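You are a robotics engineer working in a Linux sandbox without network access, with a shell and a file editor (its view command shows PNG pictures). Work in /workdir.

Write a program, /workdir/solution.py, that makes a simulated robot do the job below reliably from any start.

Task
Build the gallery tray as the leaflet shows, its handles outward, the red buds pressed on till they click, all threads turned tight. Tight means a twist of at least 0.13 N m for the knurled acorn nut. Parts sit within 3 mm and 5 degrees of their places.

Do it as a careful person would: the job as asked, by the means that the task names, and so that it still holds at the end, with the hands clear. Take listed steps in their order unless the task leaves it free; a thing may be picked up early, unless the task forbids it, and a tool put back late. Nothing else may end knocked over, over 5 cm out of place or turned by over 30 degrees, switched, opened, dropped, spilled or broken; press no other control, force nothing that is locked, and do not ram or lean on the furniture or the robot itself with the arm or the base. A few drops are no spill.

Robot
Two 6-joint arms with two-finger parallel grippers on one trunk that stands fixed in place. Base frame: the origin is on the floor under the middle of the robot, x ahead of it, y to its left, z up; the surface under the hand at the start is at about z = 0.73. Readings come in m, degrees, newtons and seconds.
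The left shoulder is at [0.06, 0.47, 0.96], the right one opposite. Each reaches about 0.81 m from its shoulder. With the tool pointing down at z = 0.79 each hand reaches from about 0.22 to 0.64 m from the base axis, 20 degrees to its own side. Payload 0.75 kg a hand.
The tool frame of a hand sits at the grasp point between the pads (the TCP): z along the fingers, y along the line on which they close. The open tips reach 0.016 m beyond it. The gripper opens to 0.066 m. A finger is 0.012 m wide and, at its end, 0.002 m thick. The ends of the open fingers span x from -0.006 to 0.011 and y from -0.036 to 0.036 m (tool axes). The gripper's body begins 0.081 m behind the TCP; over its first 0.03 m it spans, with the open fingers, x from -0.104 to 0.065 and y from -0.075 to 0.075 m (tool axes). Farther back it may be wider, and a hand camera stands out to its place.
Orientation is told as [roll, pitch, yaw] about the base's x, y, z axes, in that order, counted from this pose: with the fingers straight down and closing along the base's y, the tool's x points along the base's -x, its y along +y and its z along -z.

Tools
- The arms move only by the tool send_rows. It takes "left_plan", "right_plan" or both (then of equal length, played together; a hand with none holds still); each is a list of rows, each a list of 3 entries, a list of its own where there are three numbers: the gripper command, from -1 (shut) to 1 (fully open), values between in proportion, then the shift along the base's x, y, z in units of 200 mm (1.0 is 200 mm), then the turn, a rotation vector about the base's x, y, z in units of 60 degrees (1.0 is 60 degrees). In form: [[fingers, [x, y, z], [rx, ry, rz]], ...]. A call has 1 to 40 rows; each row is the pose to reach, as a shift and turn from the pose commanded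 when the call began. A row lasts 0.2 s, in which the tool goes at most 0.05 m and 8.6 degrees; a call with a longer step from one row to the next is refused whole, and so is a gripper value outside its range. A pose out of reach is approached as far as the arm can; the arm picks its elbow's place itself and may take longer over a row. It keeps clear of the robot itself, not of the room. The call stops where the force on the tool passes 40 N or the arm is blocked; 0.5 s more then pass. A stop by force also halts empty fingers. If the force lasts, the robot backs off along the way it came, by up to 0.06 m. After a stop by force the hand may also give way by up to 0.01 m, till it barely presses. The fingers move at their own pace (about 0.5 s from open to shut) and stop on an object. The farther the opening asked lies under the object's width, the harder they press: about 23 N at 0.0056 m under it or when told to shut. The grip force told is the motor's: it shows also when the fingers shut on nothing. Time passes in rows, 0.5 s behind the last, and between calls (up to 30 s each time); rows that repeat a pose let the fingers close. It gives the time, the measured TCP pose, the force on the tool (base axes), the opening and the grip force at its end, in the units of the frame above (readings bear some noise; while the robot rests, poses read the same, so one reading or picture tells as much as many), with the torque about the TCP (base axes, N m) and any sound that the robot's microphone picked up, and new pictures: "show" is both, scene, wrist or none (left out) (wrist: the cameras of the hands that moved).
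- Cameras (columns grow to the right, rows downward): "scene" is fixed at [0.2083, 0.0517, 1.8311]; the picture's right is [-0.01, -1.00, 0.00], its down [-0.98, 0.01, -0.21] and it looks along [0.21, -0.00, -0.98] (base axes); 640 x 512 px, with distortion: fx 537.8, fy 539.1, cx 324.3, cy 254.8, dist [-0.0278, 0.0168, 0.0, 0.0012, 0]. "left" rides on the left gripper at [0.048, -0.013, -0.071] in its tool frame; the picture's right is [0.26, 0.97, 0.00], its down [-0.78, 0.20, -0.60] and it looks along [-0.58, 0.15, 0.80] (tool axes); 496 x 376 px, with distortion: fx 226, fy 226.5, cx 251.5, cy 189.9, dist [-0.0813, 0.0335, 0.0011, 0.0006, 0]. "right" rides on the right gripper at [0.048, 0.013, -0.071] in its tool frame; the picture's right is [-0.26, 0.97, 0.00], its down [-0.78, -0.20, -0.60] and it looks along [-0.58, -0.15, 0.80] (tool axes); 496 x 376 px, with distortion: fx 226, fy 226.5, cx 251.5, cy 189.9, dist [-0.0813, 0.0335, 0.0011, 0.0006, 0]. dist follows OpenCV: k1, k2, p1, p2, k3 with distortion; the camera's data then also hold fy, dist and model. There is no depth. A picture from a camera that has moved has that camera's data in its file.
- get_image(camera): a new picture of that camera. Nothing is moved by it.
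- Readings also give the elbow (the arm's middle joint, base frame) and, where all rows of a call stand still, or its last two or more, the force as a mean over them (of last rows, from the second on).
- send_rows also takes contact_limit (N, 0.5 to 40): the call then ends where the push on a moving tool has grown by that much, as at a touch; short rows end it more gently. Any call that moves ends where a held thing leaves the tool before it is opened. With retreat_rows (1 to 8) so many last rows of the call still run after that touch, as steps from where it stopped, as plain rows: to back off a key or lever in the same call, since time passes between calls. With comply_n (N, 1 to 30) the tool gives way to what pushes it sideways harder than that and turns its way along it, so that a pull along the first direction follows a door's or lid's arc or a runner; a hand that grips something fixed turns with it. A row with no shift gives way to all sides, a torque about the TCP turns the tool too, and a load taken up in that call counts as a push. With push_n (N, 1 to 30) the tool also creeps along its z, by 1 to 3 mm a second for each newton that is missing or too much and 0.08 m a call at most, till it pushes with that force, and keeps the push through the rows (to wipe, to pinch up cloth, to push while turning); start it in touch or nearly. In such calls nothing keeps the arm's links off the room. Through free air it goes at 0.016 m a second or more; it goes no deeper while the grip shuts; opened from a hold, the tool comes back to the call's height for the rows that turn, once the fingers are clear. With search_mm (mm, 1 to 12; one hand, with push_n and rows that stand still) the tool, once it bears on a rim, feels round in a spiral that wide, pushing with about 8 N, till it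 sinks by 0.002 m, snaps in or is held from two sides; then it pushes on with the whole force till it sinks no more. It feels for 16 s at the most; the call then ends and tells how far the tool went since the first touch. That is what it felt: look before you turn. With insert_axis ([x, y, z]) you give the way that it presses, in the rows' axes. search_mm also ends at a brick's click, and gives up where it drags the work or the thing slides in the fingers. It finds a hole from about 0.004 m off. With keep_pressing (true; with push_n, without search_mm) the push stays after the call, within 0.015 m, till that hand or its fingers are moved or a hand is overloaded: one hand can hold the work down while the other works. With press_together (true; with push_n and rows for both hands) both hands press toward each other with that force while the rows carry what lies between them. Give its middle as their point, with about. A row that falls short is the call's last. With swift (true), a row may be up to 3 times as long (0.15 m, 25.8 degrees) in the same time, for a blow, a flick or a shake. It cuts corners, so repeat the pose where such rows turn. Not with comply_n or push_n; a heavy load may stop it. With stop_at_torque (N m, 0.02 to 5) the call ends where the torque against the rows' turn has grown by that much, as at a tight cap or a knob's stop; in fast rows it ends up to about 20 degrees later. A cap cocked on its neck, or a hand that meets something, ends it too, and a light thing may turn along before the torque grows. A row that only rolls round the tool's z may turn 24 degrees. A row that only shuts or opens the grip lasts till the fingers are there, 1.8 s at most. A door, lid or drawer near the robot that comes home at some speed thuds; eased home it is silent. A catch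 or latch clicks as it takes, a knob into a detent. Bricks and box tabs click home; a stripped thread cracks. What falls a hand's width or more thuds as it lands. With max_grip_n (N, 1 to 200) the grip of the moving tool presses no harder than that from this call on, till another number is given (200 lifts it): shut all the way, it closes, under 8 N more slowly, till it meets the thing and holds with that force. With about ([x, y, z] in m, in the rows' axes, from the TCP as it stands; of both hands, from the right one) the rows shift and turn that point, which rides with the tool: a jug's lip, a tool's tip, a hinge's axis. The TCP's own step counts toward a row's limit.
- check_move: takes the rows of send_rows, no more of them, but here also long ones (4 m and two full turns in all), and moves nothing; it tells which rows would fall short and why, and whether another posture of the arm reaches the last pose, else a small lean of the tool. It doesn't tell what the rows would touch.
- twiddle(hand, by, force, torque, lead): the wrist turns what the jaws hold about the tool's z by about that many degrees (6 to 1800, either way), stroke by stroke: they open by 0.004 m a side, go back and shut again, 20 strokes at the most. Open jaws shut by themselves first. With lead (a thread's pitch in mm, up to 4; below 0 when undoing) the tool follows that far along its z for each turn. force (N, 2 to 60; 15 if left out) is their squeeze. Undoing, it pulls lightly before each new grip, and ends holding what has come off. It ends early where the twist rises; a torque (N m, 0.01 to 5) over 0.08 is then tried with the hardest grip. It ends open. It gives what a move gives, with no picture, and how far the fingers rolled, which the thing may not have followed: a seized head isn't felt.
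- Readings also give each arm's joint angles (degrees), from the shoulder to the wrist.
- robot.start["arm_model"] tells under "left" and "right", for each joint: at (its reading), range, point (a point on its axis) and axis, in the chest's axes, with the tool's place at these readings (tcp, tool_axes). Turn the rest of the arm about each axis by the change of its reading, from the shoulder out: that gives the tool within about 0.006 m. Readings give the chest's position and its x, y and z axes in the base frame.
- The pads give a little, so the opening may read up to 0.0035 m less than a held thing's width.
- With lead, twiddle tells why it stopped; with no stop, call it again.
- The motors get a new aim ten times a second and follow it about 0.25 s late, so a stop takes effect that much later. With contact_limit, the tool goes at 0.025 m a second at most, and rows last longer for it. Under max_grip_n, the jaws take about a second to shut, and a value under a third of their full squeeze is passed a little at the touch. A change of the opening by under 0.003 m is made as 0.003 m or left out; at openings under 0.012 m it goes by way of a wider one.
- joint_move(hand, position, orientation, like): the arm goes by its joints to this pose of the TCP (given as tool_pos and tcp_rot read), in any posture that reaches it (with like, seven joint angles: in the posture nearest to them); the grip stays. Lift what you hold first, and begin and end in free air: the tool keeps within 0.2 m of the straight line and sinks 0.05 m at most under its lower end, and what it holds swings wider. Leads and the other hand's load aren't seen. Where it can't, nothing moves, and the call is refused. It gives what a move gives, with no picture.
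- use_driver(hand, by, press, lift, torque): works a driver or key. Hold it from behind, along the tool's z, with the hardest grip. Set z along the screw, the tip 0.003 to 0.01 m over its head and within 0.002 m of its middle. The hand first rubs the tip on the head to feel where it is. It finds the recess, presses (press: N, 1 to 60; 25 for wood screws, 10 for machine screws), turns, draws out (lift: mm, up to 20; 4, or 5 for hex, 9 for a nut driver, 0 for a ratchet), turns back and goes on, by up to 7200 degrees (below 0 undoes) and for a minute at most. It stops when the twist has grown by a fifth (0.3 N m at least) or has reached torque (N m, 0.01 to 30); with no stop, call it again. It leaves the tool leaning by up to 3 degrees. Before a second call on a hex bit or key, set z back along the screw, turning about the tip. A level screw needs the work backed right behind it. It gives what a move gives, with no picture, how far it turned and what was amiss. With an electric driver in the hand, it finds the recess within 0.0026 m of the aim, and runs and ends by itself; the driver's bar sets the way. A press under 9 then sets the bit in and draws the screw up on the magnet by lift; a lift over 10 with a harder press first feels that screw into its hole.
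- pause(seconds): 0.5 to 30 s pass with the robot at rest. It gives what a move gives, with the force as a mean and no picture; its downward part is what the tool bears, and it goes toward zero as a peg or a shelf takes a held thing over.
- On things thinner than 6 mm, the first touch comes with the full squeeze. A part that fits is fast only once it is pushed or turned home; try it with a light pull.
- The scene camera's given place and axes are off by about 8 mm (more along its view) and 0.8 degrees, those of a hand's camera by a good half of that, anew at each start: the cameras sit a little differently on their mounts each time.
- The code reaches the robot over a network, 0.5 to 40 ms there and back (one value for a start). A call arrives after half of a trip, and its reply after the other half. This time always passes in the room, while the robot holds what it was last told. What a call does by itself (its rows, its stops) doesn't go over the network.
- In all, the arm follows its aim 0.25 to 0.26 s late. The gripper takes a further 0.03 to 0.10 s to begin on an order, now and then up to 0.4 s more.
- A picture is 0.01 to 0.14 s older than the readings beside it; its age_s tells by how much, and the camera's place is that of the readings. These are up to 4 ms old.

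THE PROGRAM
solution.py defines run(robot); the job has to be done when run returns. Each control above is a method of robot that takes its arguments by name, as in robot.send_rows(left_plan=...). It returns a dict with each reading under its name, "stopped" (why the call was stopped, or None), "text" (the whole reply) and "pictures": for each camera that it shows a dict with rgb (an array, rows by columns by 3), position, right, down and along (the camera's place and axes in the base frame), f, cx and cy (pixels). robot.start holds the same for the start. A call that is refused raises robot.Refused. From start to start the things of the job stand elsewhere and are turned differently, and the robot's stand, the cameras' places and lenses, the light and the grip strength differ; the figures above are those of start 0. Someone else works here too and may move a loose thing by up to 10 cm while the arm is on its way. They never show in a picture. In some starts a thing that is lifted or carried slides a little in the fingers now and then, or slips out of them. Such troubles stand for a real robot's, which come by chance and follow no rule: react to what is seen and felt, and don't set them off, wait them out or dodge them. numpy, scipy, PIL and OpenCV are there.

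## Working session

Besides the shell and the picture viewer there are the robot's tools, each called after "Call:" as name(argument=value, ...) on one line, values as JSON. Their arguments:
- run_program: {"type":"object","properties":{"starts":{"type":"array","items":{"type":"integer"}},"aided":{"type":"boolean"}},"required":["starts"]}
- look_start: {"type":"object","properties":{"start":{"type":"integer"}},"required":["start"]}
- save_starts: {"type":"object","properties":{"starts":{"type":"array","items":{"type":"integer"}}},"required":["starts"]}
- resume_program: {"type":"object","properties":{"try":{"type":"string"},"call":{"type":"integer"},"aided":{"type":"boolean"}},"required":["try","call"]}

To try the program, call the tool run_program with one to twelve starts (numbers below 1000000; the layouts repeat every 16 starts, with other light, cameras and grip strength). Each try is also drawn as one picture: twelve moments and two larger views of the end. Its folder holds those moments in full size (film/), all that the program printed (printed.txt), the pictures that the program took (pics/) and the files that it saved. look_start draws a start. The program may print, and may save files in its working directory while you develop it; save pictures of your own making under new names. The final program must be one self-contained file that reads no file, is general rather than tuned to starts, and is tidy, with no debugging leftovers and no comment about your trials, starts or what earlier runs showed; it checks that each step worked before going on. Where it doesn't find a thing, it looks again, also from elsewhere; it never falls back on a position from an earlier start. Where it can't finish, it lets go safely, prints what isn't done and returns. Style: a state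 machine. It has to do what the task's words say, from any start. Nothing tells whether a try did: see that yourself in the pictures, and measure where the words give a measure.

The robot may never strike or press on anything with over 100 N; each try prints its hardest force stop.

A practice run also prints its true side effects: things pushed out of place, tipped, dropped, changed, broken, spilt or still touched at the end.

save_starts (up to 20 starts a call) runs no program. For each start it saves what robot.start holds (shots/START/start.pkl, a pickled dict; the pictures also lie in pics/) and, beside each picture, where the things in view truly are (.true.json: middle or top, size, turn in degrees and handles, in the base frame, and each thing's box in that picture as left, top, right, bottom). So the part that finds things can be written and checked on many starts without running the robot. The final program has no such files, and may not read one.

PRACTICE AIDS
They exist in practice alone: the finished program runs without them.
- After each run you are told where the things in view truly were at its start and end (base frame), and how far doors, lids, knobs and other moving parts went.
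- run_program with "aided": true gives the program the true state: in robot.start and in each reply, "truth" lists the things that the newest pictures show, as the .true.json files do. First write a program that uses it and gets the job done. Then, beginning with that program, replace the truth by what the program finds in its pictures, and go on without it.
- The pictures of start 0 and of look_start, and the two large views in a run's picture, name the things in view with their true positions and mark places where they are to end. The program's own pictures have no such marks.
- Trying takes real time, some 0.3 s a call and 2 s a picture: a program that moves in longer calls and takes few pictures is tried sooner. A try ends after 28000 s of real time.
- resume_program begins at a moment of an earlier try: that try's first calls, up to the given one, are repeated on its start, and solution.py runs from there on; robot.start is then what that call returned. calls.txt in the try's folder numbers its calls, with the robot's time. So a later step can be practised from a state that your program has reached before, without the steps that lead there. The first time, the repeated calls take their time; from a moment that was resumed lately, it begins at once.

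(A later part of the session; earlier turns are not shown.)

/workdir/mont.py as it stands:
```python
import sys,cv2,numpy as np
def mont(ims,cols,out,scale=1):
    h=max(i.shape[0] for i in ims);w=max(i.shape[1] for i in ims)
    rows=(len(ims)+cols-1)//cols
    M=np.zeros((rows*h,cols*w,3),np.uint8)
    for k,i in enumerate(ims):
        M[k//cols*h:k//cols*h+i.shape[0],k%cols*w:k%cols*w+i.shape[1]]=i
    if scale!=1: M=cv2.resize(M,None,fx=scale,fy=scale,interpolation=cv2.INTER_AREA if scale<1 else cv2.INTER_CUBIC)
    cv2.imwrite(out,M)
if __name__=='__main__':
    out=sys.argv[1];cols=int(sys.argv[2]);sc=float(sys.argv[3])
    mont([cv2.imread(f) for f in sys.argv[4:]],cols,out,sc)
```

```bash
cd /workdir; cat src/e_arm.py; cat tt
```

```text
# ---------------------------------------------------------------- the arms

LINKS = np.array([[0, 0, 0], [.0595, 0, .3], [0, 0, .2], [0, 0, .1], [0, 0, .1048], [0, 0, .095]])
LOWEST = np.array([-170, -95, 32, -120, 12, -168]) * DEG
HIGHEST = np.array([170, 67, 165, 120, 120, 168]) * DEG
DOWN = np.diag([-1., 1., -1.])
WIDE_OPEN = .066
WRIST_JUMP = .38 * DEG
YIELDING = np.array([1, 1, 1, 3, 3, 3])
# Points of the gripper (tool axes), each with the least x at which the robot lets it come near its trunk.
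GUARDED = np.array([(0, 45, -86, 225), (0, -45, -86, 225), (31, 0, -85, 225), (0, 0, -139, 255), (0, 0, 0, 243)]) * MM


class Setback(Exception):
    """A step didn't work out; the state machine goes on from what it then sees."""


class Stuck(Exception):
    """The job can't be finished."""


def camera_pose(picture):
    left, _, right = np.linalg.svd(np.c_[picture['right'], picture['down'], picture['along']])
    return left @ right, np.array(picture['position'])


class Hand:
    """An arm with its gripper and camera. Poses are true ones: the joints' readings plus the learnt errors."""

    def __init__(self, robot, world, side):
        self.robot, self.world, self.side, self.sign = robot, world, side, -1 if side == 'left' else 1
        self.shoulder = np.array([.06, -self.sign * .47, .96])
        self.slots, self.errors = world.take_slots(15), np.zeros(15)
        self.lost, self.grip, self.fingers, self.clicks = False, 1., [], 0
        self.held, self.hold, self.caught, self.taken_from = None, 0., False, None
        self.sag, self.unladen, self.laden, self.moves, self.adrift = np.zeros(6), np.zeros(6), False, 0, True
        self.read(robot.start)
        self.aim, self.last_look = self.chain(self.joints)[:2], self.joints
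        self.wander = np.array([.6 * MM] * 3 + [.2 * DEG] * 3) ** 2
        world.covariance[self.slots, self.slots] = np.r_[(np.array([1.5, .4, .55, 2.8, 1.8, 2.6]) * DEG) ** 2,
                                                         (np.array([6, 2.5, 2]) * MM) ** 2, self.wander]
        self.joints = self.inverse(DOWN, np.array([.52, -self.sign * .3, .8]))
        world.measure(self.jacobian()[:3], np.diag((np.array([1.5, 2.5, 1.5]) * MM) ** -2), np.zeros(3))
        self.read(robot.start)
        self.camera = Thing(world, 'camera', *camera_pose(robot.start['pictures'][side]), doubt(4, 4, .4, .4), self)
        self.mount = self.camera.own_R, self.camera.own_p
        self.fingers = [Thing(world, 'finger' + end, *self.pose(), np.zeros((6, 6)), self) for end in '+-']
        world.hands.append(self)
        self.read(robot.start)

    def chain(self, joints):
        """The tool's axes and place by the readings alone, and each joint's axis and place."""
        R, p, axes, places = np.eye(3), self.shoulder, [], []
        for angle, axis, link in zip(joints, 'zyyzyz', LINKS):
            axes.append(R[:, 2] * self.sign if axis == 'z' else R[:, 1])
            places.append(p)
            R = R @ (rot_z(self.sign * angle) if axis == 'z' else rot_y(angle))
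            p = p + R @ link
        return R, p, np.array(axes), np.array(places)

    def inverse(self, R, p):
        """The joints' angles for one pose or a stack of them."""
        x, y, z = np.moveaxis(p - (LINKS[4, 2] + LINKS[5, 2]) * R[..., 2] - self.shoulder, -1, 0)
        far, upper, fore = np.sqrt(x * x + y * y + z * z), norm(LINKS[1]), LINKS[2, 2] + LINKS[3, 2]
        swivel, lean = np.arctan2(y, x), np.arctan2(np.hypot(x, y), z)
        first = lean - np.arccos(np.minimum((upper ** 2 + far ** 2 - fore ** 2) / (2 * upper * far), 1))
        second = lean + np.arccos(np.minimum((fore ** 2 + far ** 2 - upper ** 2) / (2 * fore * far), 1))
        first = first - np.arctan2(LINKS[1, 0], LINKS[1, 2])
        along = np.stack([np.sin(second) * np.cos(swivel), np.sin(second) * np.sin(swivel), np.cos(second)], -1)
        across = np.stack([-np.sin(swivel), np.cos(swivel), 0 * swivel], -1)
        W = np.stack([np.cross(across, along), across, along], -2) @ R
        twist, roll = np.arctan2(W[..., 1, 2], W[..., 0, 2]), np.arctan2(W[..., 2, 1], -W[..., 2, 0])
        return np.stack([self.sign * swivel, first, second - first, self.sign * twist,
                         np.arccos(np.clip(W[..., 2, 2], -1, 1)), self.sign * roll], -1)

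    def solve(self, R, p, near=None):
        """The readings at which the tool truly has this pose."""
        joints = self.inverse(turn(-self.errors[12:]) @ R, p - self.errors[6:9] - self.errors[9:12]) - self.errors[:6]
        middle = 0 if near is None else near[5]
        joints[..., 5] = (joints[..., 5] - middle + np.pi) % (2 * np.pi) - np.pi + middle
        return joints

    def room_from_trunk(self, joints):
        """For a stack of readings, how far the gripper stays from where the robot won't let it go."""
        R, p = np.eye(3), self.shoulder
        for angles, axis, link in zip(joints.T, 'zyyzyz', LINKS):
            R = R @ Rotation.from_rotvec(np.outer(angles, (0, 0, self.sign) if axis == 'z' else (0, 1, 0))).as_matrix()
            p = p + R @ link
        x, _, z = (p[:, None] + GUARDED[:, :3] @ R.transpose(0, 2, 1)).T
        return (x.T + .55 * np.maximum(z.T - .866, 0) - GUARDED[:, 3]).min(1)

    def effort(self, R, p, start=None):
        """The cost of poses: for joints near their limits, for nearness to the trunk and for the way from start."""
        joints = self.solve(R, p)
        ease = np.array(np.minimum(joints - LOWEST, HIGHEST - joints).min(-1) / (14 * DEG))
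        near = (ease > 0) & (p[..., 0] + .14 * np.minimum(-R[..., 0, 2], 0) < .32)
        if near.any():
            ease[near] = np.minimum(ease[near], self.room_from_trunk(joints[near]) / (15 * MM))
        way = 0 if start is None else .12 * abs(joints - start).max(-1)
        return np.where(ease > 0, .5 * np.maximum(1 - ease, 0) + way, np.inf)

    def pose(self):
        R, p = self.chain(self.joints + self.errors[:6])[:2]
        return turn(self.errors[12:]) @ R, p + self.errors[6:9] + self.errors[9:12]

    @property
    def R(self):
        return self.pose()[0]

    @property
    def p(self):
        return self.pose()[1]

    def jacobian(self):
        _, p, axes, places = self.chain(self.joints + self.errors[:6])
        J = np.zeros((6, len(self.world.covariance)))
        J[:, self.slots] = np.c_[np.r_[np.cross(axes, p - places).T, axes.T], np.eye(6)[:, :3], np.eye(6)]
        return J

    def correct(self, change):
        self.errors += change

    def forget_posture(self, kept):
        """Lets the part of the error that goes with posture and load fade."""
        slots, covariance = self.slots[9:], self.world.covariance
        self.errors[9:] *= kept
        covariance[slots] *= kept
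        covariance[:, slots] *= kept
        covariance[slots, slots] += (1 - kept ** 2) * self.wander

    def stand_at(self, joints, opening):
        moved = norm((joints - self.last_look) * [1, 1, 1, .6, .6, .25])
        self.forget_posture(np.exp(-(moved / .45) ** 2 - moved / 2))
        self.last_look = joints
        self.set_readings(joints, opening)

    def set_readings(self, joints, opening):
        self.joints, self.opening = joints, opening
        for finger_, end in zip(self.fingers, (1, -1)):
            finger_.own_p = np.array([0, end * opening / 2, 0])

    def read(self, reply):
        name = self.side + '_'
        R = Rotation.from_euler('xyz', reply[name + 'tcp_rot'], degrees=True).as_matrix() @ DOWN
        self.set_readings(np.delete(reply[name + 'joint angles'], 2) * DEG, reply[name + 'opening'])
        self.sharpen(R, np.array(reply[name + 'tool_pos']))
        self.twist = -(reply[name + 'wrist_torque'] @ R[:, 2])

    def read_camera(self, picture):
        R, p = camera_pose(picture)
        R = R @ self.mount[0].T
        self.sharpen(R, p - R @ self.mount[1])

    def sharpen(self, R, p):
        """Refines the joints' angles by the tool's pose, which is told more finely."""
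        rough_R, rough_p, axes, places = self.chain(self.joints)
        J = np.r_[np.cross(axes, rough_p - places).T / (.1 * MM), axes.T / (.06 * DEG), np.eye(6) / (.08 * DEG)]
        miss = np.r_[(p - rough_p) / (.1 * MM), turn_of(R @ rough_R.T) / (.06 * DEG), [0] * 6]
        self.joints = self.joints + np.linalg.lstsq(J, miss, rcond=None)[0]

    def send(self, rows, aim):
        try:
            reply = self.robot.send_rows(**{self.side + '_plan': rows})
        except self.robot.Refused as refusal:
            raise Setback(f'a move was refused: {refusal}')
        self.read(reply)
        self.aim, self.clicks = aim, self.clicks + ('snap' in reply['text'])
        if reply['stopped']:
            self.aim, self.adrift = self.chain(self.joints)[:2], True
            raise Setback(reply['stopped'])

    def command(self, R, p):
        """Moves by the joints, after which the commanded pose is known; rows only add to it, and a stop upsets it."""
        angles = Rotation.from_matrix(R @ DOWN).as_euler('xyz', degrees=True)
        posture = np.insert(self.inverse(R, p) / DEG, 2, 0)
        try:
            reply = self.robot.joint_move(hand=self.side, position=p.tolist(), orientation=angles.tolist(),
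                                          like=posture.tolist())
        except self.robot.Refused:
            return
        self.read(reply)
        self.aim, self.adrift = (self.chain(self.joints)[:2], True) if reply['stopped'] else ((R, p), False)
        if not self.laden:
            self.sag, self.moves = np.zeros(6), 1

    def slackness(self, joints):
        """How far each joint comes to rest past its aim under its load, and the play that its friction leaves it."""
        _, p, axes, places = self.chain(joints)
        elbow, wrist, tool = ((np.cross(UP, point - places) * axes).sum(1) for point in (places[2], places[4], p))
        levers = .35 * elbow * (np.arange(6) == 1) + .35 * wrist + .3 * tool
        return self.sag + 3 * DEG * levers, np.array([.33, .2 + 1.4 * abs(levers[1]), .45, .1, .08, .33]) * DEG

    def follow(self, path, touching):
        """Plays a path of joint readings, each joint led by its sag and play; learns the sag unless touching."""
        sag, play = self.slackness(self.joints)
        lead = self.inverse(*self.aim) + sag - self.joints
        lead = np.clip(((lead + np.pi) % (2 * np.pi) - np.pi) / play, -1, 1)
        aims, last = [], len(path) - 1
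        for index in range(last):
            ahead = path[min(index + 3, last)] - path[max(min(index, last - 3), 0)]
            lead = np.where(abs(ahead) > np.array([.03, .04, .05, .08, .06, .1]) * DEG, np.sign(ahead), lead / 2)
            sag, play = self.slackness(path[index + 1])
            aims.append(path[index + 1] - sag + lead * play)
        poses = [self.chain(joints)[:2] for joints in aims]
        while poses:
            (R0, p0), rows = self.aim, []
            R, p = R0, p0
            while poses and len(rows) < 40 and (not rows or norm(rows[-1][2]) < 2.7):
                step, (R, p) = (R, p), poses[0]
                part = min(1, .048 / max(norm(p - step[1]), 1e-9), 8.4 * DEG / max(norm(turn_of(R @ step[0].T)), 1e-9))
                if part < 1:
                    R, p = turn(turn_of(R @ step[0].T) * part) @ step[0], step[1] + (p - step[1]) * part
                else:
                    poses.pop(0)
                rows.append([self.grip, ((p - p0) / .2).tolist(), (turn_of(R @ R0.T) / (60 * DEG)).tolist()])
            self.send(rows, (R, p))
        if not touching and not self.adrift:
            self.learn_sag(self.joints - aims[-1] - sag, lead, play)

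    def learn_sag(self, excess, lead, play):
        """Takes in how far the joints rest off their aims; too much means that the commanded pose isn't as thought."""
        led, most = abs(lead) == 1, (4 if self.laden else 1.2) * DEG
        change = excess + np.where(led, lead * play, -np.clip(excess, -1.2 * play - .1 * DEG, 1.2 * play + .1 * DEG))
        if self.moves > 5 and not self.laden and abs((self.sag + change) * [1, 1, 1, .5, 1, .5]).max() > .7 * DEG:
            self.adrift = True
            return
        self.moves += 1
        if abs(change).max() < 1.3 * most:
            self.sag = np.clip(self.sag + change / np.where(led, min(self.moves, 3), 1), -most, most)

    def change_load(self, laden):
        """Has the sag learnt anew: a heavy part was taken up or put down."""
        if laden != self.laden:
            self.sag, self.unladen = self.sag if laden else self.unladen, self.sag
        self.laden, self.moves = laden, int(not laden)

    def leg(self, start, R, p, pace, straight=True):
        """The joint readings, row by row, from start to a pose; pace is in m a row."""
        goal = self.solve(R, p, start if straight and norm(turn_of(self.chain(start)[0] @ R.T)) < .3 else None)
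        if min((goal - LOWEST).min(), (HIGHEST - goal).min()) < -9 * DEG:
            raise Setback('a pose is out of reach')
        first, last = self.chain(start)[1], self.chain(goal)[1]

        def between(part):
            joints = start + (goal - start) * part
            turned, curved = self.chain(joints)[:2]
            direct = first + (last - first) * part
            place = direct if straight else np.r_[curved[:2], direct[2]]
            found = self.inverse(turned, place)
            found[5] += 2 * np.pi * np.round((joints[5] - found[5]) / (2 * np.pi))
            return found if found[4] > 6 * DEG and abs(found - joints).max() < .5 else joints

        probes = [self.chain(between(part))[:2] for part in np.linspace(0, 1, 9)]
        length = 8 * max(norm(b[1] - a[1]) for a, b in zip(probes, probes[1:]))
        angle = 8 * max(norm(turn_of(b[0] @ a[0].T)) for a, b in zip(probes, probes[1:]))
        rows = max(length / pace, angle / (min(pace / .03, 1) ** .5 * 7 * DEG))
        if rows < 1 and length < 6 * MM:
            return [between(.7), goal]
        count = int(np.ceil(rows)) + 2
        speeds = np.minimum(np.minimum(np.arange(1, count + 1) / 1.6, np.arange(count, 0, -1) ** 1.5 / 4), 1)
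        return [between(part) for part in np.cumsum(speeds) / speeds.sum()]

    def go(self, *legs, touching=False):
        """Runs through legs (R, p, pace[, straight])."""
        path = [self.joints]
        for leg in legs:
            path += self.leg(path[-1], *leg)
        self.follow(np.array(path), touching)
        if self.adrift and not touching:
            self.command(*self.aim)
        if not touching and norm(self.p - legs[-1][1]) > (.045 if self.laden else .025):
            raise Setback('the arm fell short of its aim')

    def settle(self, R, p, tolerance, tries=3):
        for _ in range(tries):
            if norm((p - self.p) * [1, 1, .5]) < tolerance and norm(turn_of(R @ self.R.T)) < tolerance / .06:
                return
            self.go((R, p, .02))

    def levers(self, points):
        """How points that ride on the tool move with each joint (points x 3 x 6)."""
        _, _, axes, places = self.chain(self.joints + self.errors[:6])
        return np.cross(axes, points[:, None] - places - self.errors[6:9]).transpose(0, 2, 1)

    def line_up(self, own, targets, tolerance):
        """Brings points (tool axes) to where the shoulder alone lowers them on to their targets.

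        Elbow and forearm stick and jump, so only the swivel and the wrist make the correction.
        """
        for attempt in range(5):
            points = self.p + own @ self.R.T
            J, miss = self.levers(points), targets - points
            J = np.r_[J[:, :2].reshape(-1, 6), 3 * J[:, 2].mean(0)[None], .03 * np.eye(6)[5:]]
            miss = np.r_[miss[:, :2].ravel(), 3 * miss[:, 2].mean(), 0]

            def fitted(free, pitch=0.):
                change = pitch * np.eye(6)[4]
                change[free] = np.linalg.lstsq(J[:, free], miss - J @ change, rcond=None)[0]
                return np.linalg.norm((miss - J @ change)[:-2].reshape(-1, 2), axis=1).max(), change

            pitch = fitted([0, 1, 4, 5])[1][4]
            pitch = np.sign(pitch) * np.clip(abs(pitch), WRIST_JUMP, 1.5 * DEG)
            left, change = min(fitted([0, 1, 5]), fitted([0, 1, 5], pitch), key=lambda f: f[0] + .05 * abs(f[1][4]))
            if fitted([1])[0] < max(tolerance, left + .25 * MM) + .15 * MM * attempt:
                return
            change[1] = 0
            self.follow(self.joints + np.outer([0, .6, 1], change), False)

    def sink(self, height, firmly=False):
        """Lowers the tool to a height by the shoulder alone; firmly makes up once for what it falls short."""
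        for attempt in range(1 + firmly):
            drop = self.p[2] - height
            if drop > .7 * MM:
                parts = np.r_[np.linspace(0, 1, int(drop / (3 * MM)) + 2), 1]
                angle = drop * (1 + attempt) / -self.levers(self.p[None])[0, 2, 1]
                self.follow(self.joints + np.outer(parts * angle, np.eye(6)[1]), True)

    def pushing(self, depth):
        """The change of the joints' aims that presses straight down, as if to go deeper by so much."""
        lever = self.levers(self.p[None])[0, 2]
        return -depth * YIELDING * lever / (lever @ (YIELDING * lever))

    def press(self, depth, pace=3 * MM):
        """Presses on what the tool touches."""
        parts = np.r_[np.linspace(0, 1, int(depth / pace) + 2), 1]
        self.follow(self.joints + np.outer(parts, self.pushing(depth)), True)

    def relax(self):
        """Takes back the push on whatever the tool is touching."""
        self.follow(np.array([self.joints] * 2), True)

    def wiggle(self, R, p, radius, depth, yaw=0.):
        """Pressing down, feels round p at the present height in a growing spiral; turns to and fro by up to yaw."""
        path, push, p = [self.joints], self.pushing(depth), np.r_[p[:2], self.p[2]]
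        for row in range(1, 25):
            part, angle = min(row / 18, 1), row * 2 * np.pi / 9
            turned = rot_z(yaw * part * np.sin(.6 * angle)) @ R
            path.append(self.solve(turned, p + radius * part * level(angle), path[0]) + push)
        self.follow(np.array(path + [self.solve(R, p, path[0]) + push] * 2), True)

    def set_grip(self, width):
        """Opens to this width, or shuts with None, in the rows that follow."""
        self.grip = -1. if width is None else float(np.clip(2 * width / WIDE_OPEN - 1, -1, 1))

    def work_fingers(self, width):
        self.set_grip(width)
        self.send([[self.grip, [0, 0, 0], [0, 0, 0]]], self.aim)

    def roll(self, angle, step=23.8 * DEG):
        """Turns the tool about its own axis: clockwise, seen from behind, for an angle above 0."""
        R, p = self.aim
        angles = np.linspace(0, angle, int(np.ceil(abs(angle) / step)) + 1)[1:]
        rows = [[self.grip, [0, 0, 0], (R[:, 2] * a / (60 * DEG)).tolist()] for a in angles]
        self.send(rows, (R @ rot_z(angle), p))
#!/bin/bash
./trc runs/$1 $2 $3 ${4:-150} | grep -v " find \|free_h\|let_go\| pick \|go r\| search" | sed 's/  */ /g; s/\[ /[/g; s/ q \[.*//; s/; the commanded.*//'
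```

```bash
cd /workdir; cat trc; cat sv.py | head -50; ./tt 038_start45 330 440
```

```text
#!/bin/bash
# tr dir from to [width]
awk -v a=$2 -v b=$3 '$1>=a&&$1<=b' $1/trace.txt | cut -c1-${4:-175}
"""sv.py run n... : snapshots with the believed outlines, and the CNN's labels"""
from dev import *
import mont,glob,types
PAL=np.array([[0,0,0],[60,60,60],[0,90,0],[255,220,150],[160,120,60],[255,0,255],[120,40,40],[255,140,0],[255,255,0],[150,150,0],[180,220,255],[70,100,160],[0,200,200],[0,0,255],[255,255,255],[255,170,200],[150,70,120],[0,255,0],[0,140,90],[200,255,120],[255,0,0],[130,0,60],[90,0,160]],'u1')
_r={}
def load(f):
    d=pickle.load(open(f,'rb'));v=object.__new__(View);v.focal,v.centre,v.lens,v.size=d['focal'],d['centre'],d['lens'],np.array([496,376]);v.R=np.eye(3);k=tuple(v.focal)
    if k not in _r:
        if len(_r)>4: _r.clear()
        y,x=np.mgrid[:376,:496];_r[k]=v.rays(np.c_[x.ravel(),y.ravel()])
    v.all=_r[k];v.R,v.eye=d['R'],d['eye'];v.rgb=cv2.imread(f[:-3]+'png')[...,::-1].copy();v.d=d;v.T=[(t['kind'],t['R'],t['p']) for t in d['things']];return v
def edges(rgb,L,s=1):
    im=cv2.resize(rgb,None,fx=s,fy=s,interpolation=cv2.INTER_CUBIC);L=cv2.resize(L,None,fx=s,fy=s,interpolation=0);e=np.zeros(L.shape,bool);e[1:]|=L[1:]!=L[:-1];e[:,1:]|=L[:,1:]!=L[:,:-1]
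    im[e]=(im[e]*.4+np.array([0,255,255])*.6).astype('u1');return im
if __name__=='__main__':
    run=sys.argv[1];mode=os.environ.get('M','oc');ims=[];seg=Segmenter();z=int(os.environ.get('Z',1))
    for n in sys.argv[2:]:
        r,n=n.split(':') if ':' in n else (run,n)
        v=load(f'runs/{r}/snap/{int(n):04d}.pkl');L=cast(v.T,v.eye,v.all@v.R.T)[1].reshape(376,496).astype('u1')
        for m in mode:
            im=edges(v.rgb,L,z) if m=='o' else cv2.resize(v.rgb,None,fx=z,fy=z,interpolation=cv2.INTER_CUBIC) if m=='r' else PAL[cv2.resize(seg(v.rgb),None,fx=2*z,fy=2*z).argmax(2)]
            if 'C' in os.environ: a,b,c,d=[int(x)*z for x in os.environ['C'].split(',')];im=im[b:d,a:c]
            im=im[...,::-1].copy();cv2.putText(im,n,(3,14),0,.5,(255,255,255));ims.append(im)
    mont.mont(ims,int(os.environ.get('W',4 if len(mode)==2 else 3)),'v/m.png')
 330 498.7 look l 330 nut:0.47/42X rail*:0.84/245 | rail[-1. 1.8 -0.6]t1/0
 330 498.7 mount [[seat-rail[0 0]]]
 330 498.7 engage []
 331 501.0 go l 1 [399.1 105.2 863. ] miss [0.3 -0.5 -0.8] [0.1 -0.1 -0.3] op13.8 Fz-6
 332 505.6 go l 2 [463. 428.1 862. ] miss [1. 2. 2.7] [0.1 -0.5 -0.5] op13.8 Fz-4
 332 505.6 post_watcher []
 333 505.6 look l 333 plat:0.90/165 fram:0.72/43 rail*:0.89/253 | frame[-0. 0.4 0.1]t0/0 rail[-0.2 -0.2 -0.1]t0/0
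 334 507.0 go l 1 [463. 429. 854.1] miss [0.6 0.5 1. ] [0.2 -0.3 -0.2] op13.8 Fz-0
 335 507.0 look l 335 plat:0.93/149 fram:0.74/46 rail*:0.90/256 | frame[-0. 0.4 0.1]t0/0 rail[-0.2 0.2 0.4]t0/1
 336 508.3 go l 1 [463. 429.2 846.1] miss [0.1 0.3 1. ] [0.2 -0.3 -0.2] op13.8 Fz1
 337 508.3 look l 337 plat:0.81/150 fram:0.51/45 balu:0.45/17X rail*:0.91/251 | frame[-0. 0.4 0.1]t0/0 rail[-0.4 0.2 -0.3]t1/1
 338 509.6 go l 1 [463. 429. 841.] miss [-1.4 -0.3 -0.1] [-0. 0.2 0.1] op13.8 Fz-1
 339 509.6 look l 339 plat:0.90/134 fram:0.87/34 rail*:0.93/252 | frame[-0.1 0.4 0.1]t0/0 rail[-0.1 -0.3 -0.1]t0/0
 339 509.6 slip_on [0]
 340 510.6 go l 1 [463. 428.9 839. ] miss [0.3 -0.6 0.6] [-0. -0.1 0.1] op13.8 Fz-2
 342 512.4 line_up 0.7 [-0.3 0.2 0. ] h5.5
 343 514.1 sink 825.0 miss 1.3 off [-1.4 0.3 -8.4] op13.8 Fz-0
 344 514.1 look l 344 plat:0.86/124 fram:0.50/16 rail*:0.88/254 | frame[-0. 0.4 0.1]t0/0 rail[0.2 -0.5 -0.3]t1/2
 344 514.1 slip_on -> True
 344 514.1 engage -> True
 344 514.1 push_home []
 345 515.4 go l 1 [462.9 429.1 819.9] miss [0.3 -0.2 -0.9] [0. -0.1 -0. ] T op13.8 Fz-2
 346 516.3 go l 1 [462.9 429.1 814.7] miss [-0.1 -0.1 -0.3] [-0. -0.2 -0. ] T op13.8 Fz-0
 347 517.4 go l 1 [462.9 429.1 808.2] miss [0.1 -0.2 2.4] [-0. -0. -0.1] T op13.8 Fz5
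 348 518.3 fingers [0.0198] -> 19.8
 349 520.2 go l 1 [465. 428.4 869.2] miss [1.6 -0.8 -0.1] [-0.2 -0.1 -0.5] op19.8 Fz-4
 350 520.2 look l 350 plat:0.81/139 fram:0.64/40 rail:0.95/338 | frame[-0. 0.3 0.1]t0/0
 350 520.2 attach [rail@[535 432 796],seat-rail[0 0]]
 350 520.2 ===== rail
 350 520.2 ===== handle
 350 520.2 grasp [handle@[369 527 740],[left]]
 351 524.2 go l 2 [372.3 524.8 800. ] miss [0.1 0.8 0.3] [0.2 0. 0.3] op25.9 Fz1
 352 524.2 look l 352 plat:0.95/165 rail:0.93/148/s16 fram:0.00/16X balu:0.46/25X | frame[-0.3 0.8 0.1]t0/0
 353 525.3 go l 1 [370.3 524.8 799.4] miss [0.7 0.3 1. ] [0.1 0. 0.5] op25.9 Fz-2
 354 527.0 go l 1 [370.3 524.8 762.7] miss [-0.4 0.7 -0.7] [0.2 -0.1 0.1] op25.9 Fz1
 355 527.9 line_up 0.3 [-0.1 0.3 0. ] h3.9
 356 529.0 sink 757.7 miss -0.9 off [-0.5 0. -0.9] op25.9 Fz1
 357 529.9 fingers [] -> 18.2
 357 529.9 mount [[seat-handle[112 0],seat-handle[-112 0]]]
 357 529.9 engage []
 358 532.7 !! stopped in row 9 (left hand): the held thing left the tool
 358 532.7 SETBACK stopped in row 9 (left hand): the held thing left the tool
 358 532.7 lower [left]
 358 532.7 forget [handle@[436 533 838]]
 359 533.9 fingers [0.007] -> 6.1
 361 536.3 joint_move left None [0.4429, 0.5333, 0.9079] [2.5, 1.9, -21.7]
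 361 536.3 go l 1 [439.1 532.3 900. ] miss [5.3 0.5 6.7] [0.1 -1.4 -0.1] op6.1 Fz1
 361 536.3 ===== handle
 361 536.3 transfer [[handle@[354 -191 740]]]
 361 536.3 grasp [handle@[354 -191 740],[left,right]]
 362 538.4 go l 1 [310. 460. 950.] miss [-0.1 -0.7 0.9] [-0.1 -0.1 -0.2] op6.1 Fz0
 364 541.5 look r 364 | 
 367 545.4 line_up 0.8 [0.8 -0.2 0. ] h4.9
 368 546.5 sink 758.3 miss 0.3 off [0.7 -0.5 0.3] op23.7 Fz2
 369 547.4 fingers [] -> 18.2
 369 547.4 put_down [right]
 371 552.4 look r 371 plat:0.12/16X hand*:0.66/234 | handle[-0.1 1.6 -2. ]t2/0
 373 556.6 look r 373 plat:0.87/66 rail:0.96/42 fram:0.77/33 hand*:0.67/234 | frame[-0.4 0.7 0.1]t0/0 handle[-1. 0.8 -1.3]t0/2
 376 560.8 fingers [0.0242] -> 24.3
 378 562.3 look r 378 plat:0.90/80 rail:0.60/94 fram:0.70/50 | frame[-0.4 0.6 0.1]t0/0
 378 562.3 ===== handle
 378 562.3 grasp [handle@[375 11 740],[left]]
 380 571.7 go l 2 [373.7 7.4 799.7] miss [-0.3 0.5 -2.1] [0.1 0.1 0.1] op25.0 Fz1
 381 571.7 look l 381 | 
 382 573.5 go l 1 [373.8 7.4 762.3] miss [-1.8 1.5 -1.8] [0.5 0.3 -0.1] op25.0 Fz2
 385 576.3 line_up 1.0 [-0.9 0.4 0. ] h2.4
 386 577.2 sink 757.3 miss -1.2 off [-1.4 1.5 -1.2] op25.0 Fz2
 387 578.1 fingers [] -> 18.2
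 387 578.1 mount [[seat-handle[112 0],seat-handle[-112 0]]]
 387 578.1 engage []
 389 584.2 joint_move left None [0.5372, 0.5434, 0.861] [2.6, 2.9, -3.6]
 389 584.2 go l 2 [540.8 543.4 862.5] miss [-3.9 0.2 -1.5] [-0.1 0.5 0.2] op18.2 Fz-2
 390 584.2 look l 390 plat:0.44/18X rail:0.29/18X hand*:0.80/207 | handle[-1.3 -0.2 -0.1]t1/0
 391 585.5 go l 1 [540.4 543.6 854.4] miss [-0.6 -0.6 -1.3] [0.1 0.2 -0. ] op18.2 Fz-1
 392 585.5 look l 392 plat:0.56/18 rail:0.15/19X hand*:0.80/200 | handle[-1. -0.8 0.5]t1/1
 393 586.8 go l 1 [540.3 543.7 846.4] miss [-0.1 0.6 -1.2] [0.1 0.2 -0.2] op18.2 Fz1
 394 586.8 look l 394 plat:0.00/11X rail:0.62/6 hand*:0.82/202 | handle[-1.6 -1.2 0.1]t1/2
 395 587.9 go l 1 [540.3 543.7 841.2] miss [-0.3 0.5 -1.3] [-0. 0.2 0.1] op18.2 Fz1
 396 587.9 look l 396 rail:0.37/8X hand*:0.79/197 | handle[-0.9 -1.3 0.6]t0/2
 396 587.9 slip_on [0]
 397 589.0 go l 1 [540.3 543.7 839.2] miss [-0.7 0.6 -0.2] [0.1 0.1 0.1] op18.2 Fz-1
 398 589.9 line_up 0.7 [-0.2 0.6 0. ] h4.3
 399 591.6 sink 825.2 miss 9.5 off [1.7 0.3 0.5] op18.2 Fz10
 400 591.6 look l 400 plat:0.13/24X rail:0.50/8 hand*:0.81/201 | handle[-1. -1.5 0.3]t0/2
 401 597.5 wiggle miss [-2.2 0.2 -6. ]
 402 597.5 look l 402 plat:0.78/46 rail:0.80/26 hand*:0.79/200 | handle[-0.7 -1.9 0.9]t1/2
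 402 597.5 slip_on -> True
 402 597.5 engage -> True
 402 597.5 push_home []
 403 598.8 go l 1 [540.4 543.6 822.4] miss [0.1 0.5 2.1] [0.1 0. -0.1] T op18.2 Fz2
 404 600.1 go l 1 [540.4 543.6 815.9] miss [0. 0.4 3.9] [0. -0.2 0. ] T op18.2 Fz8
 405 601.0 fingers [0.0242] -> 24.0
 406 602.9 go l 1 [540.8 542.7 880.1] miss [0.8 -0.7 1.3] [-0.1 -0.3 -0.1] op24.3 Fz-4
 407 602.9 look l 407 plat:0.91/116 rail:0.90/143 fram:0.42/17X | frame[-0.3 0.4 0.1]t0/0
 407 602.9 attach [handle@[538 544 803],seat-handle[112 0]]
 407 602.9 ===== handle
 408 604.8 go l 1 [453.5 533.4 899.2] miss [0.6 0.6 0.1] [-0.1 -0.4 0.3] op65.6 Fz-1
 409 604.8 look l 409 plat:0.83/189 rail:0.78/411 fram:0.66/34 balu:0.18/16X | frame[-0.5 0.6 0.1]t0/0
 409 604.8 add handle@[398 546 740] t0
 409 604.8 grasp [handle@[394 545 738],[left]]
 410 612.4 go l 2 [392.6 550.4 789.8] miss [0.4 -2.9 0.7] [-0.3 0.2 -0.4] op25.6 Fz1
 411 612.4 look l 411 hand:0.41/195X | 
 412 616.8 go l 3 [395.5 543.5 867.9] miss [-0.8 1. 0.5] [0. -0.1 0.1] op65.6 Fz2
 413 616.8 look l 413 plat:0.96/78 rail:0.72/90/s18 fram:0.00/14X hand:0.43/42X | frame[-0.2 0.5 0.1]t0/0
 414 620.5 go l 2 [357.4 568.8 791. ] miss [-0.1 1.1 0.1] [0.2 -0. 0.2] op27.8 Fz3
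 415 620.5 look l 415 | 
 416 624.1 go l 3 [391.6 550.3 792.3] miss [0.2 0.6 0.2] [-0.2 0.1 -0.1] op24.6 Fz2
 417 624.1 look l 417 plat:0.00/15X hand:0.38/225X/s19 | 
 418 625.9 go l 1 [374.4 553.5 867.7] miss [0.1 0. 0.8] [0.1 -0. 0. ] op65.6 Fz-1
 419 625.9 look l 419 plat:1.00/181 | 
 420 627.7 go l 1 [392.5 550.6 797. ] miss [0.8 1.1 -0.7] [0.1 -0.2 0. ] op25.6 Fz1
 421 627.7 look l 421 plat:0.49/37X | 
 422 629.4 go l 1 [392.6 550.7 765.7] miss [0.3 0.5 -1.4] [0.2 -0. -0.2] op25.6 Fz1
 423 630.3 line_up 0.0 [-0. -0. 0.] h3.4
 424 631.4 sink 760.7 miss 0.4 off [-0.2 -0.3 0.4] op25.6 Fz2
 425 632.3 fingers [] -> 18.9
 425 632.3 mount [[seat-handle[-112 0]]]
 425 632.3 engage []
 426 639.7 go l 3 [538.7 319.5 863.8] miss [-1.5 0.5 -2.2] [0.3 0.5 0.1] op6.7 Fz1
 426 639.7 SETBACK the handle slipped out of the fingers
 426 639.7 lower [left]
 426 639.7 forget [handle@[531 320 844]]
 427 640.6 fingers [0.0137] -> 13.4
 428 642.1 go l 1 [537.2 319.4 899.8] miss [-0.1 -0.5 0.7] [-0.1 -0.2 -0.1] op13.4 Fz-3
 428 642.1 ===== handle
 429 644.0 go l 1 [557.8 315.8 899.2] miss [0.1 -0. 0.5] [0. -0.1 -0. ] op65.9 Fz0
 430 644.0 look l 430 plat:0.25/232X/s17 rail:0.73/568/s23 fram:0.43/38X | frame[-0.1 0.5 0.1]t0/0
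 430 644.0 add handle@[533 333 740] t0
 430 644.0 forget [handle@[538 332 748]]
 431 646.8 go l 1 [482.3 237.6 899.2] miss [-0.6 0.3 1.2] [-0.1 -0.2 0. ] op65.9 Fz-0
 432 646.8 look l 432 plat:0.89/208 rail:0.68/299 fram:0.34/26X balu:0.45/15X | frame[-0.2 0.3 0.1]t0/0
 432 646.8 add handle@[554 330 740] t0
 432 646.8 forget [handle@[554 330 740]]
 433 650.5 go l 1 [556.2 485. 899.2] miss [-0.2 1.7 0.2] [0. 0. 0.1] op65.9 Fz0
 434 650.5 look l 434 plat:0.00/28X rail:0.77/363/s23 fram:0.34/18X | frame[-0.2 0.3 0.1]t0/0
 434 650.5 add handle@[554 330 740] t0
 434 650.5 forget [handle@[554 330 740]]
 435 656.4 go l 1 [652.1 274. 890.9] miss [0.7 -0.3 2. ] [-0.1 -0.1 -0.1] op65.9 Fz0
 436 656.4 look l 436 plat:0.88/197/s23 rail:0.71/395 fram:0.40/41X | frame[-0.1 0.2 0.1]t0/0
 436 656.4 add handle@[527 336 740] t0
 436 656.4 forget [handle@[532 324 759]]
 437 659.8 go l 1 [538.1 176.7 899.2] miss [-0.8 -0.7 0.2] [0.3 0.1 0.1] op65.9 Fz-0
 438 659.8 look l 438 plat:0.90/175/s17 rail:0.72/377 fram:0.59/49 | frame[-0.3 0.2 0.1]t0/0
 438 659.8 add handle@[527 336 740] t0
 438 659.8 forget [handle@[533 324 755]]
 439 663.9 go l 1 [357.7 237.3 899.2] miss [1.4 0.7 -0.7] [-0.3 -0.2 0.2] op65.9 Fz-1
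 440 663.9 look l 440 plat:0.88/222 rail:0.88/317 fram:0.34/33X | frame[-0.3 0.3 0.1]t0/0
 440 663.9 add handle@[566 384 740] t0
 440 663.9 forget [handle@[566 384 740]]
```

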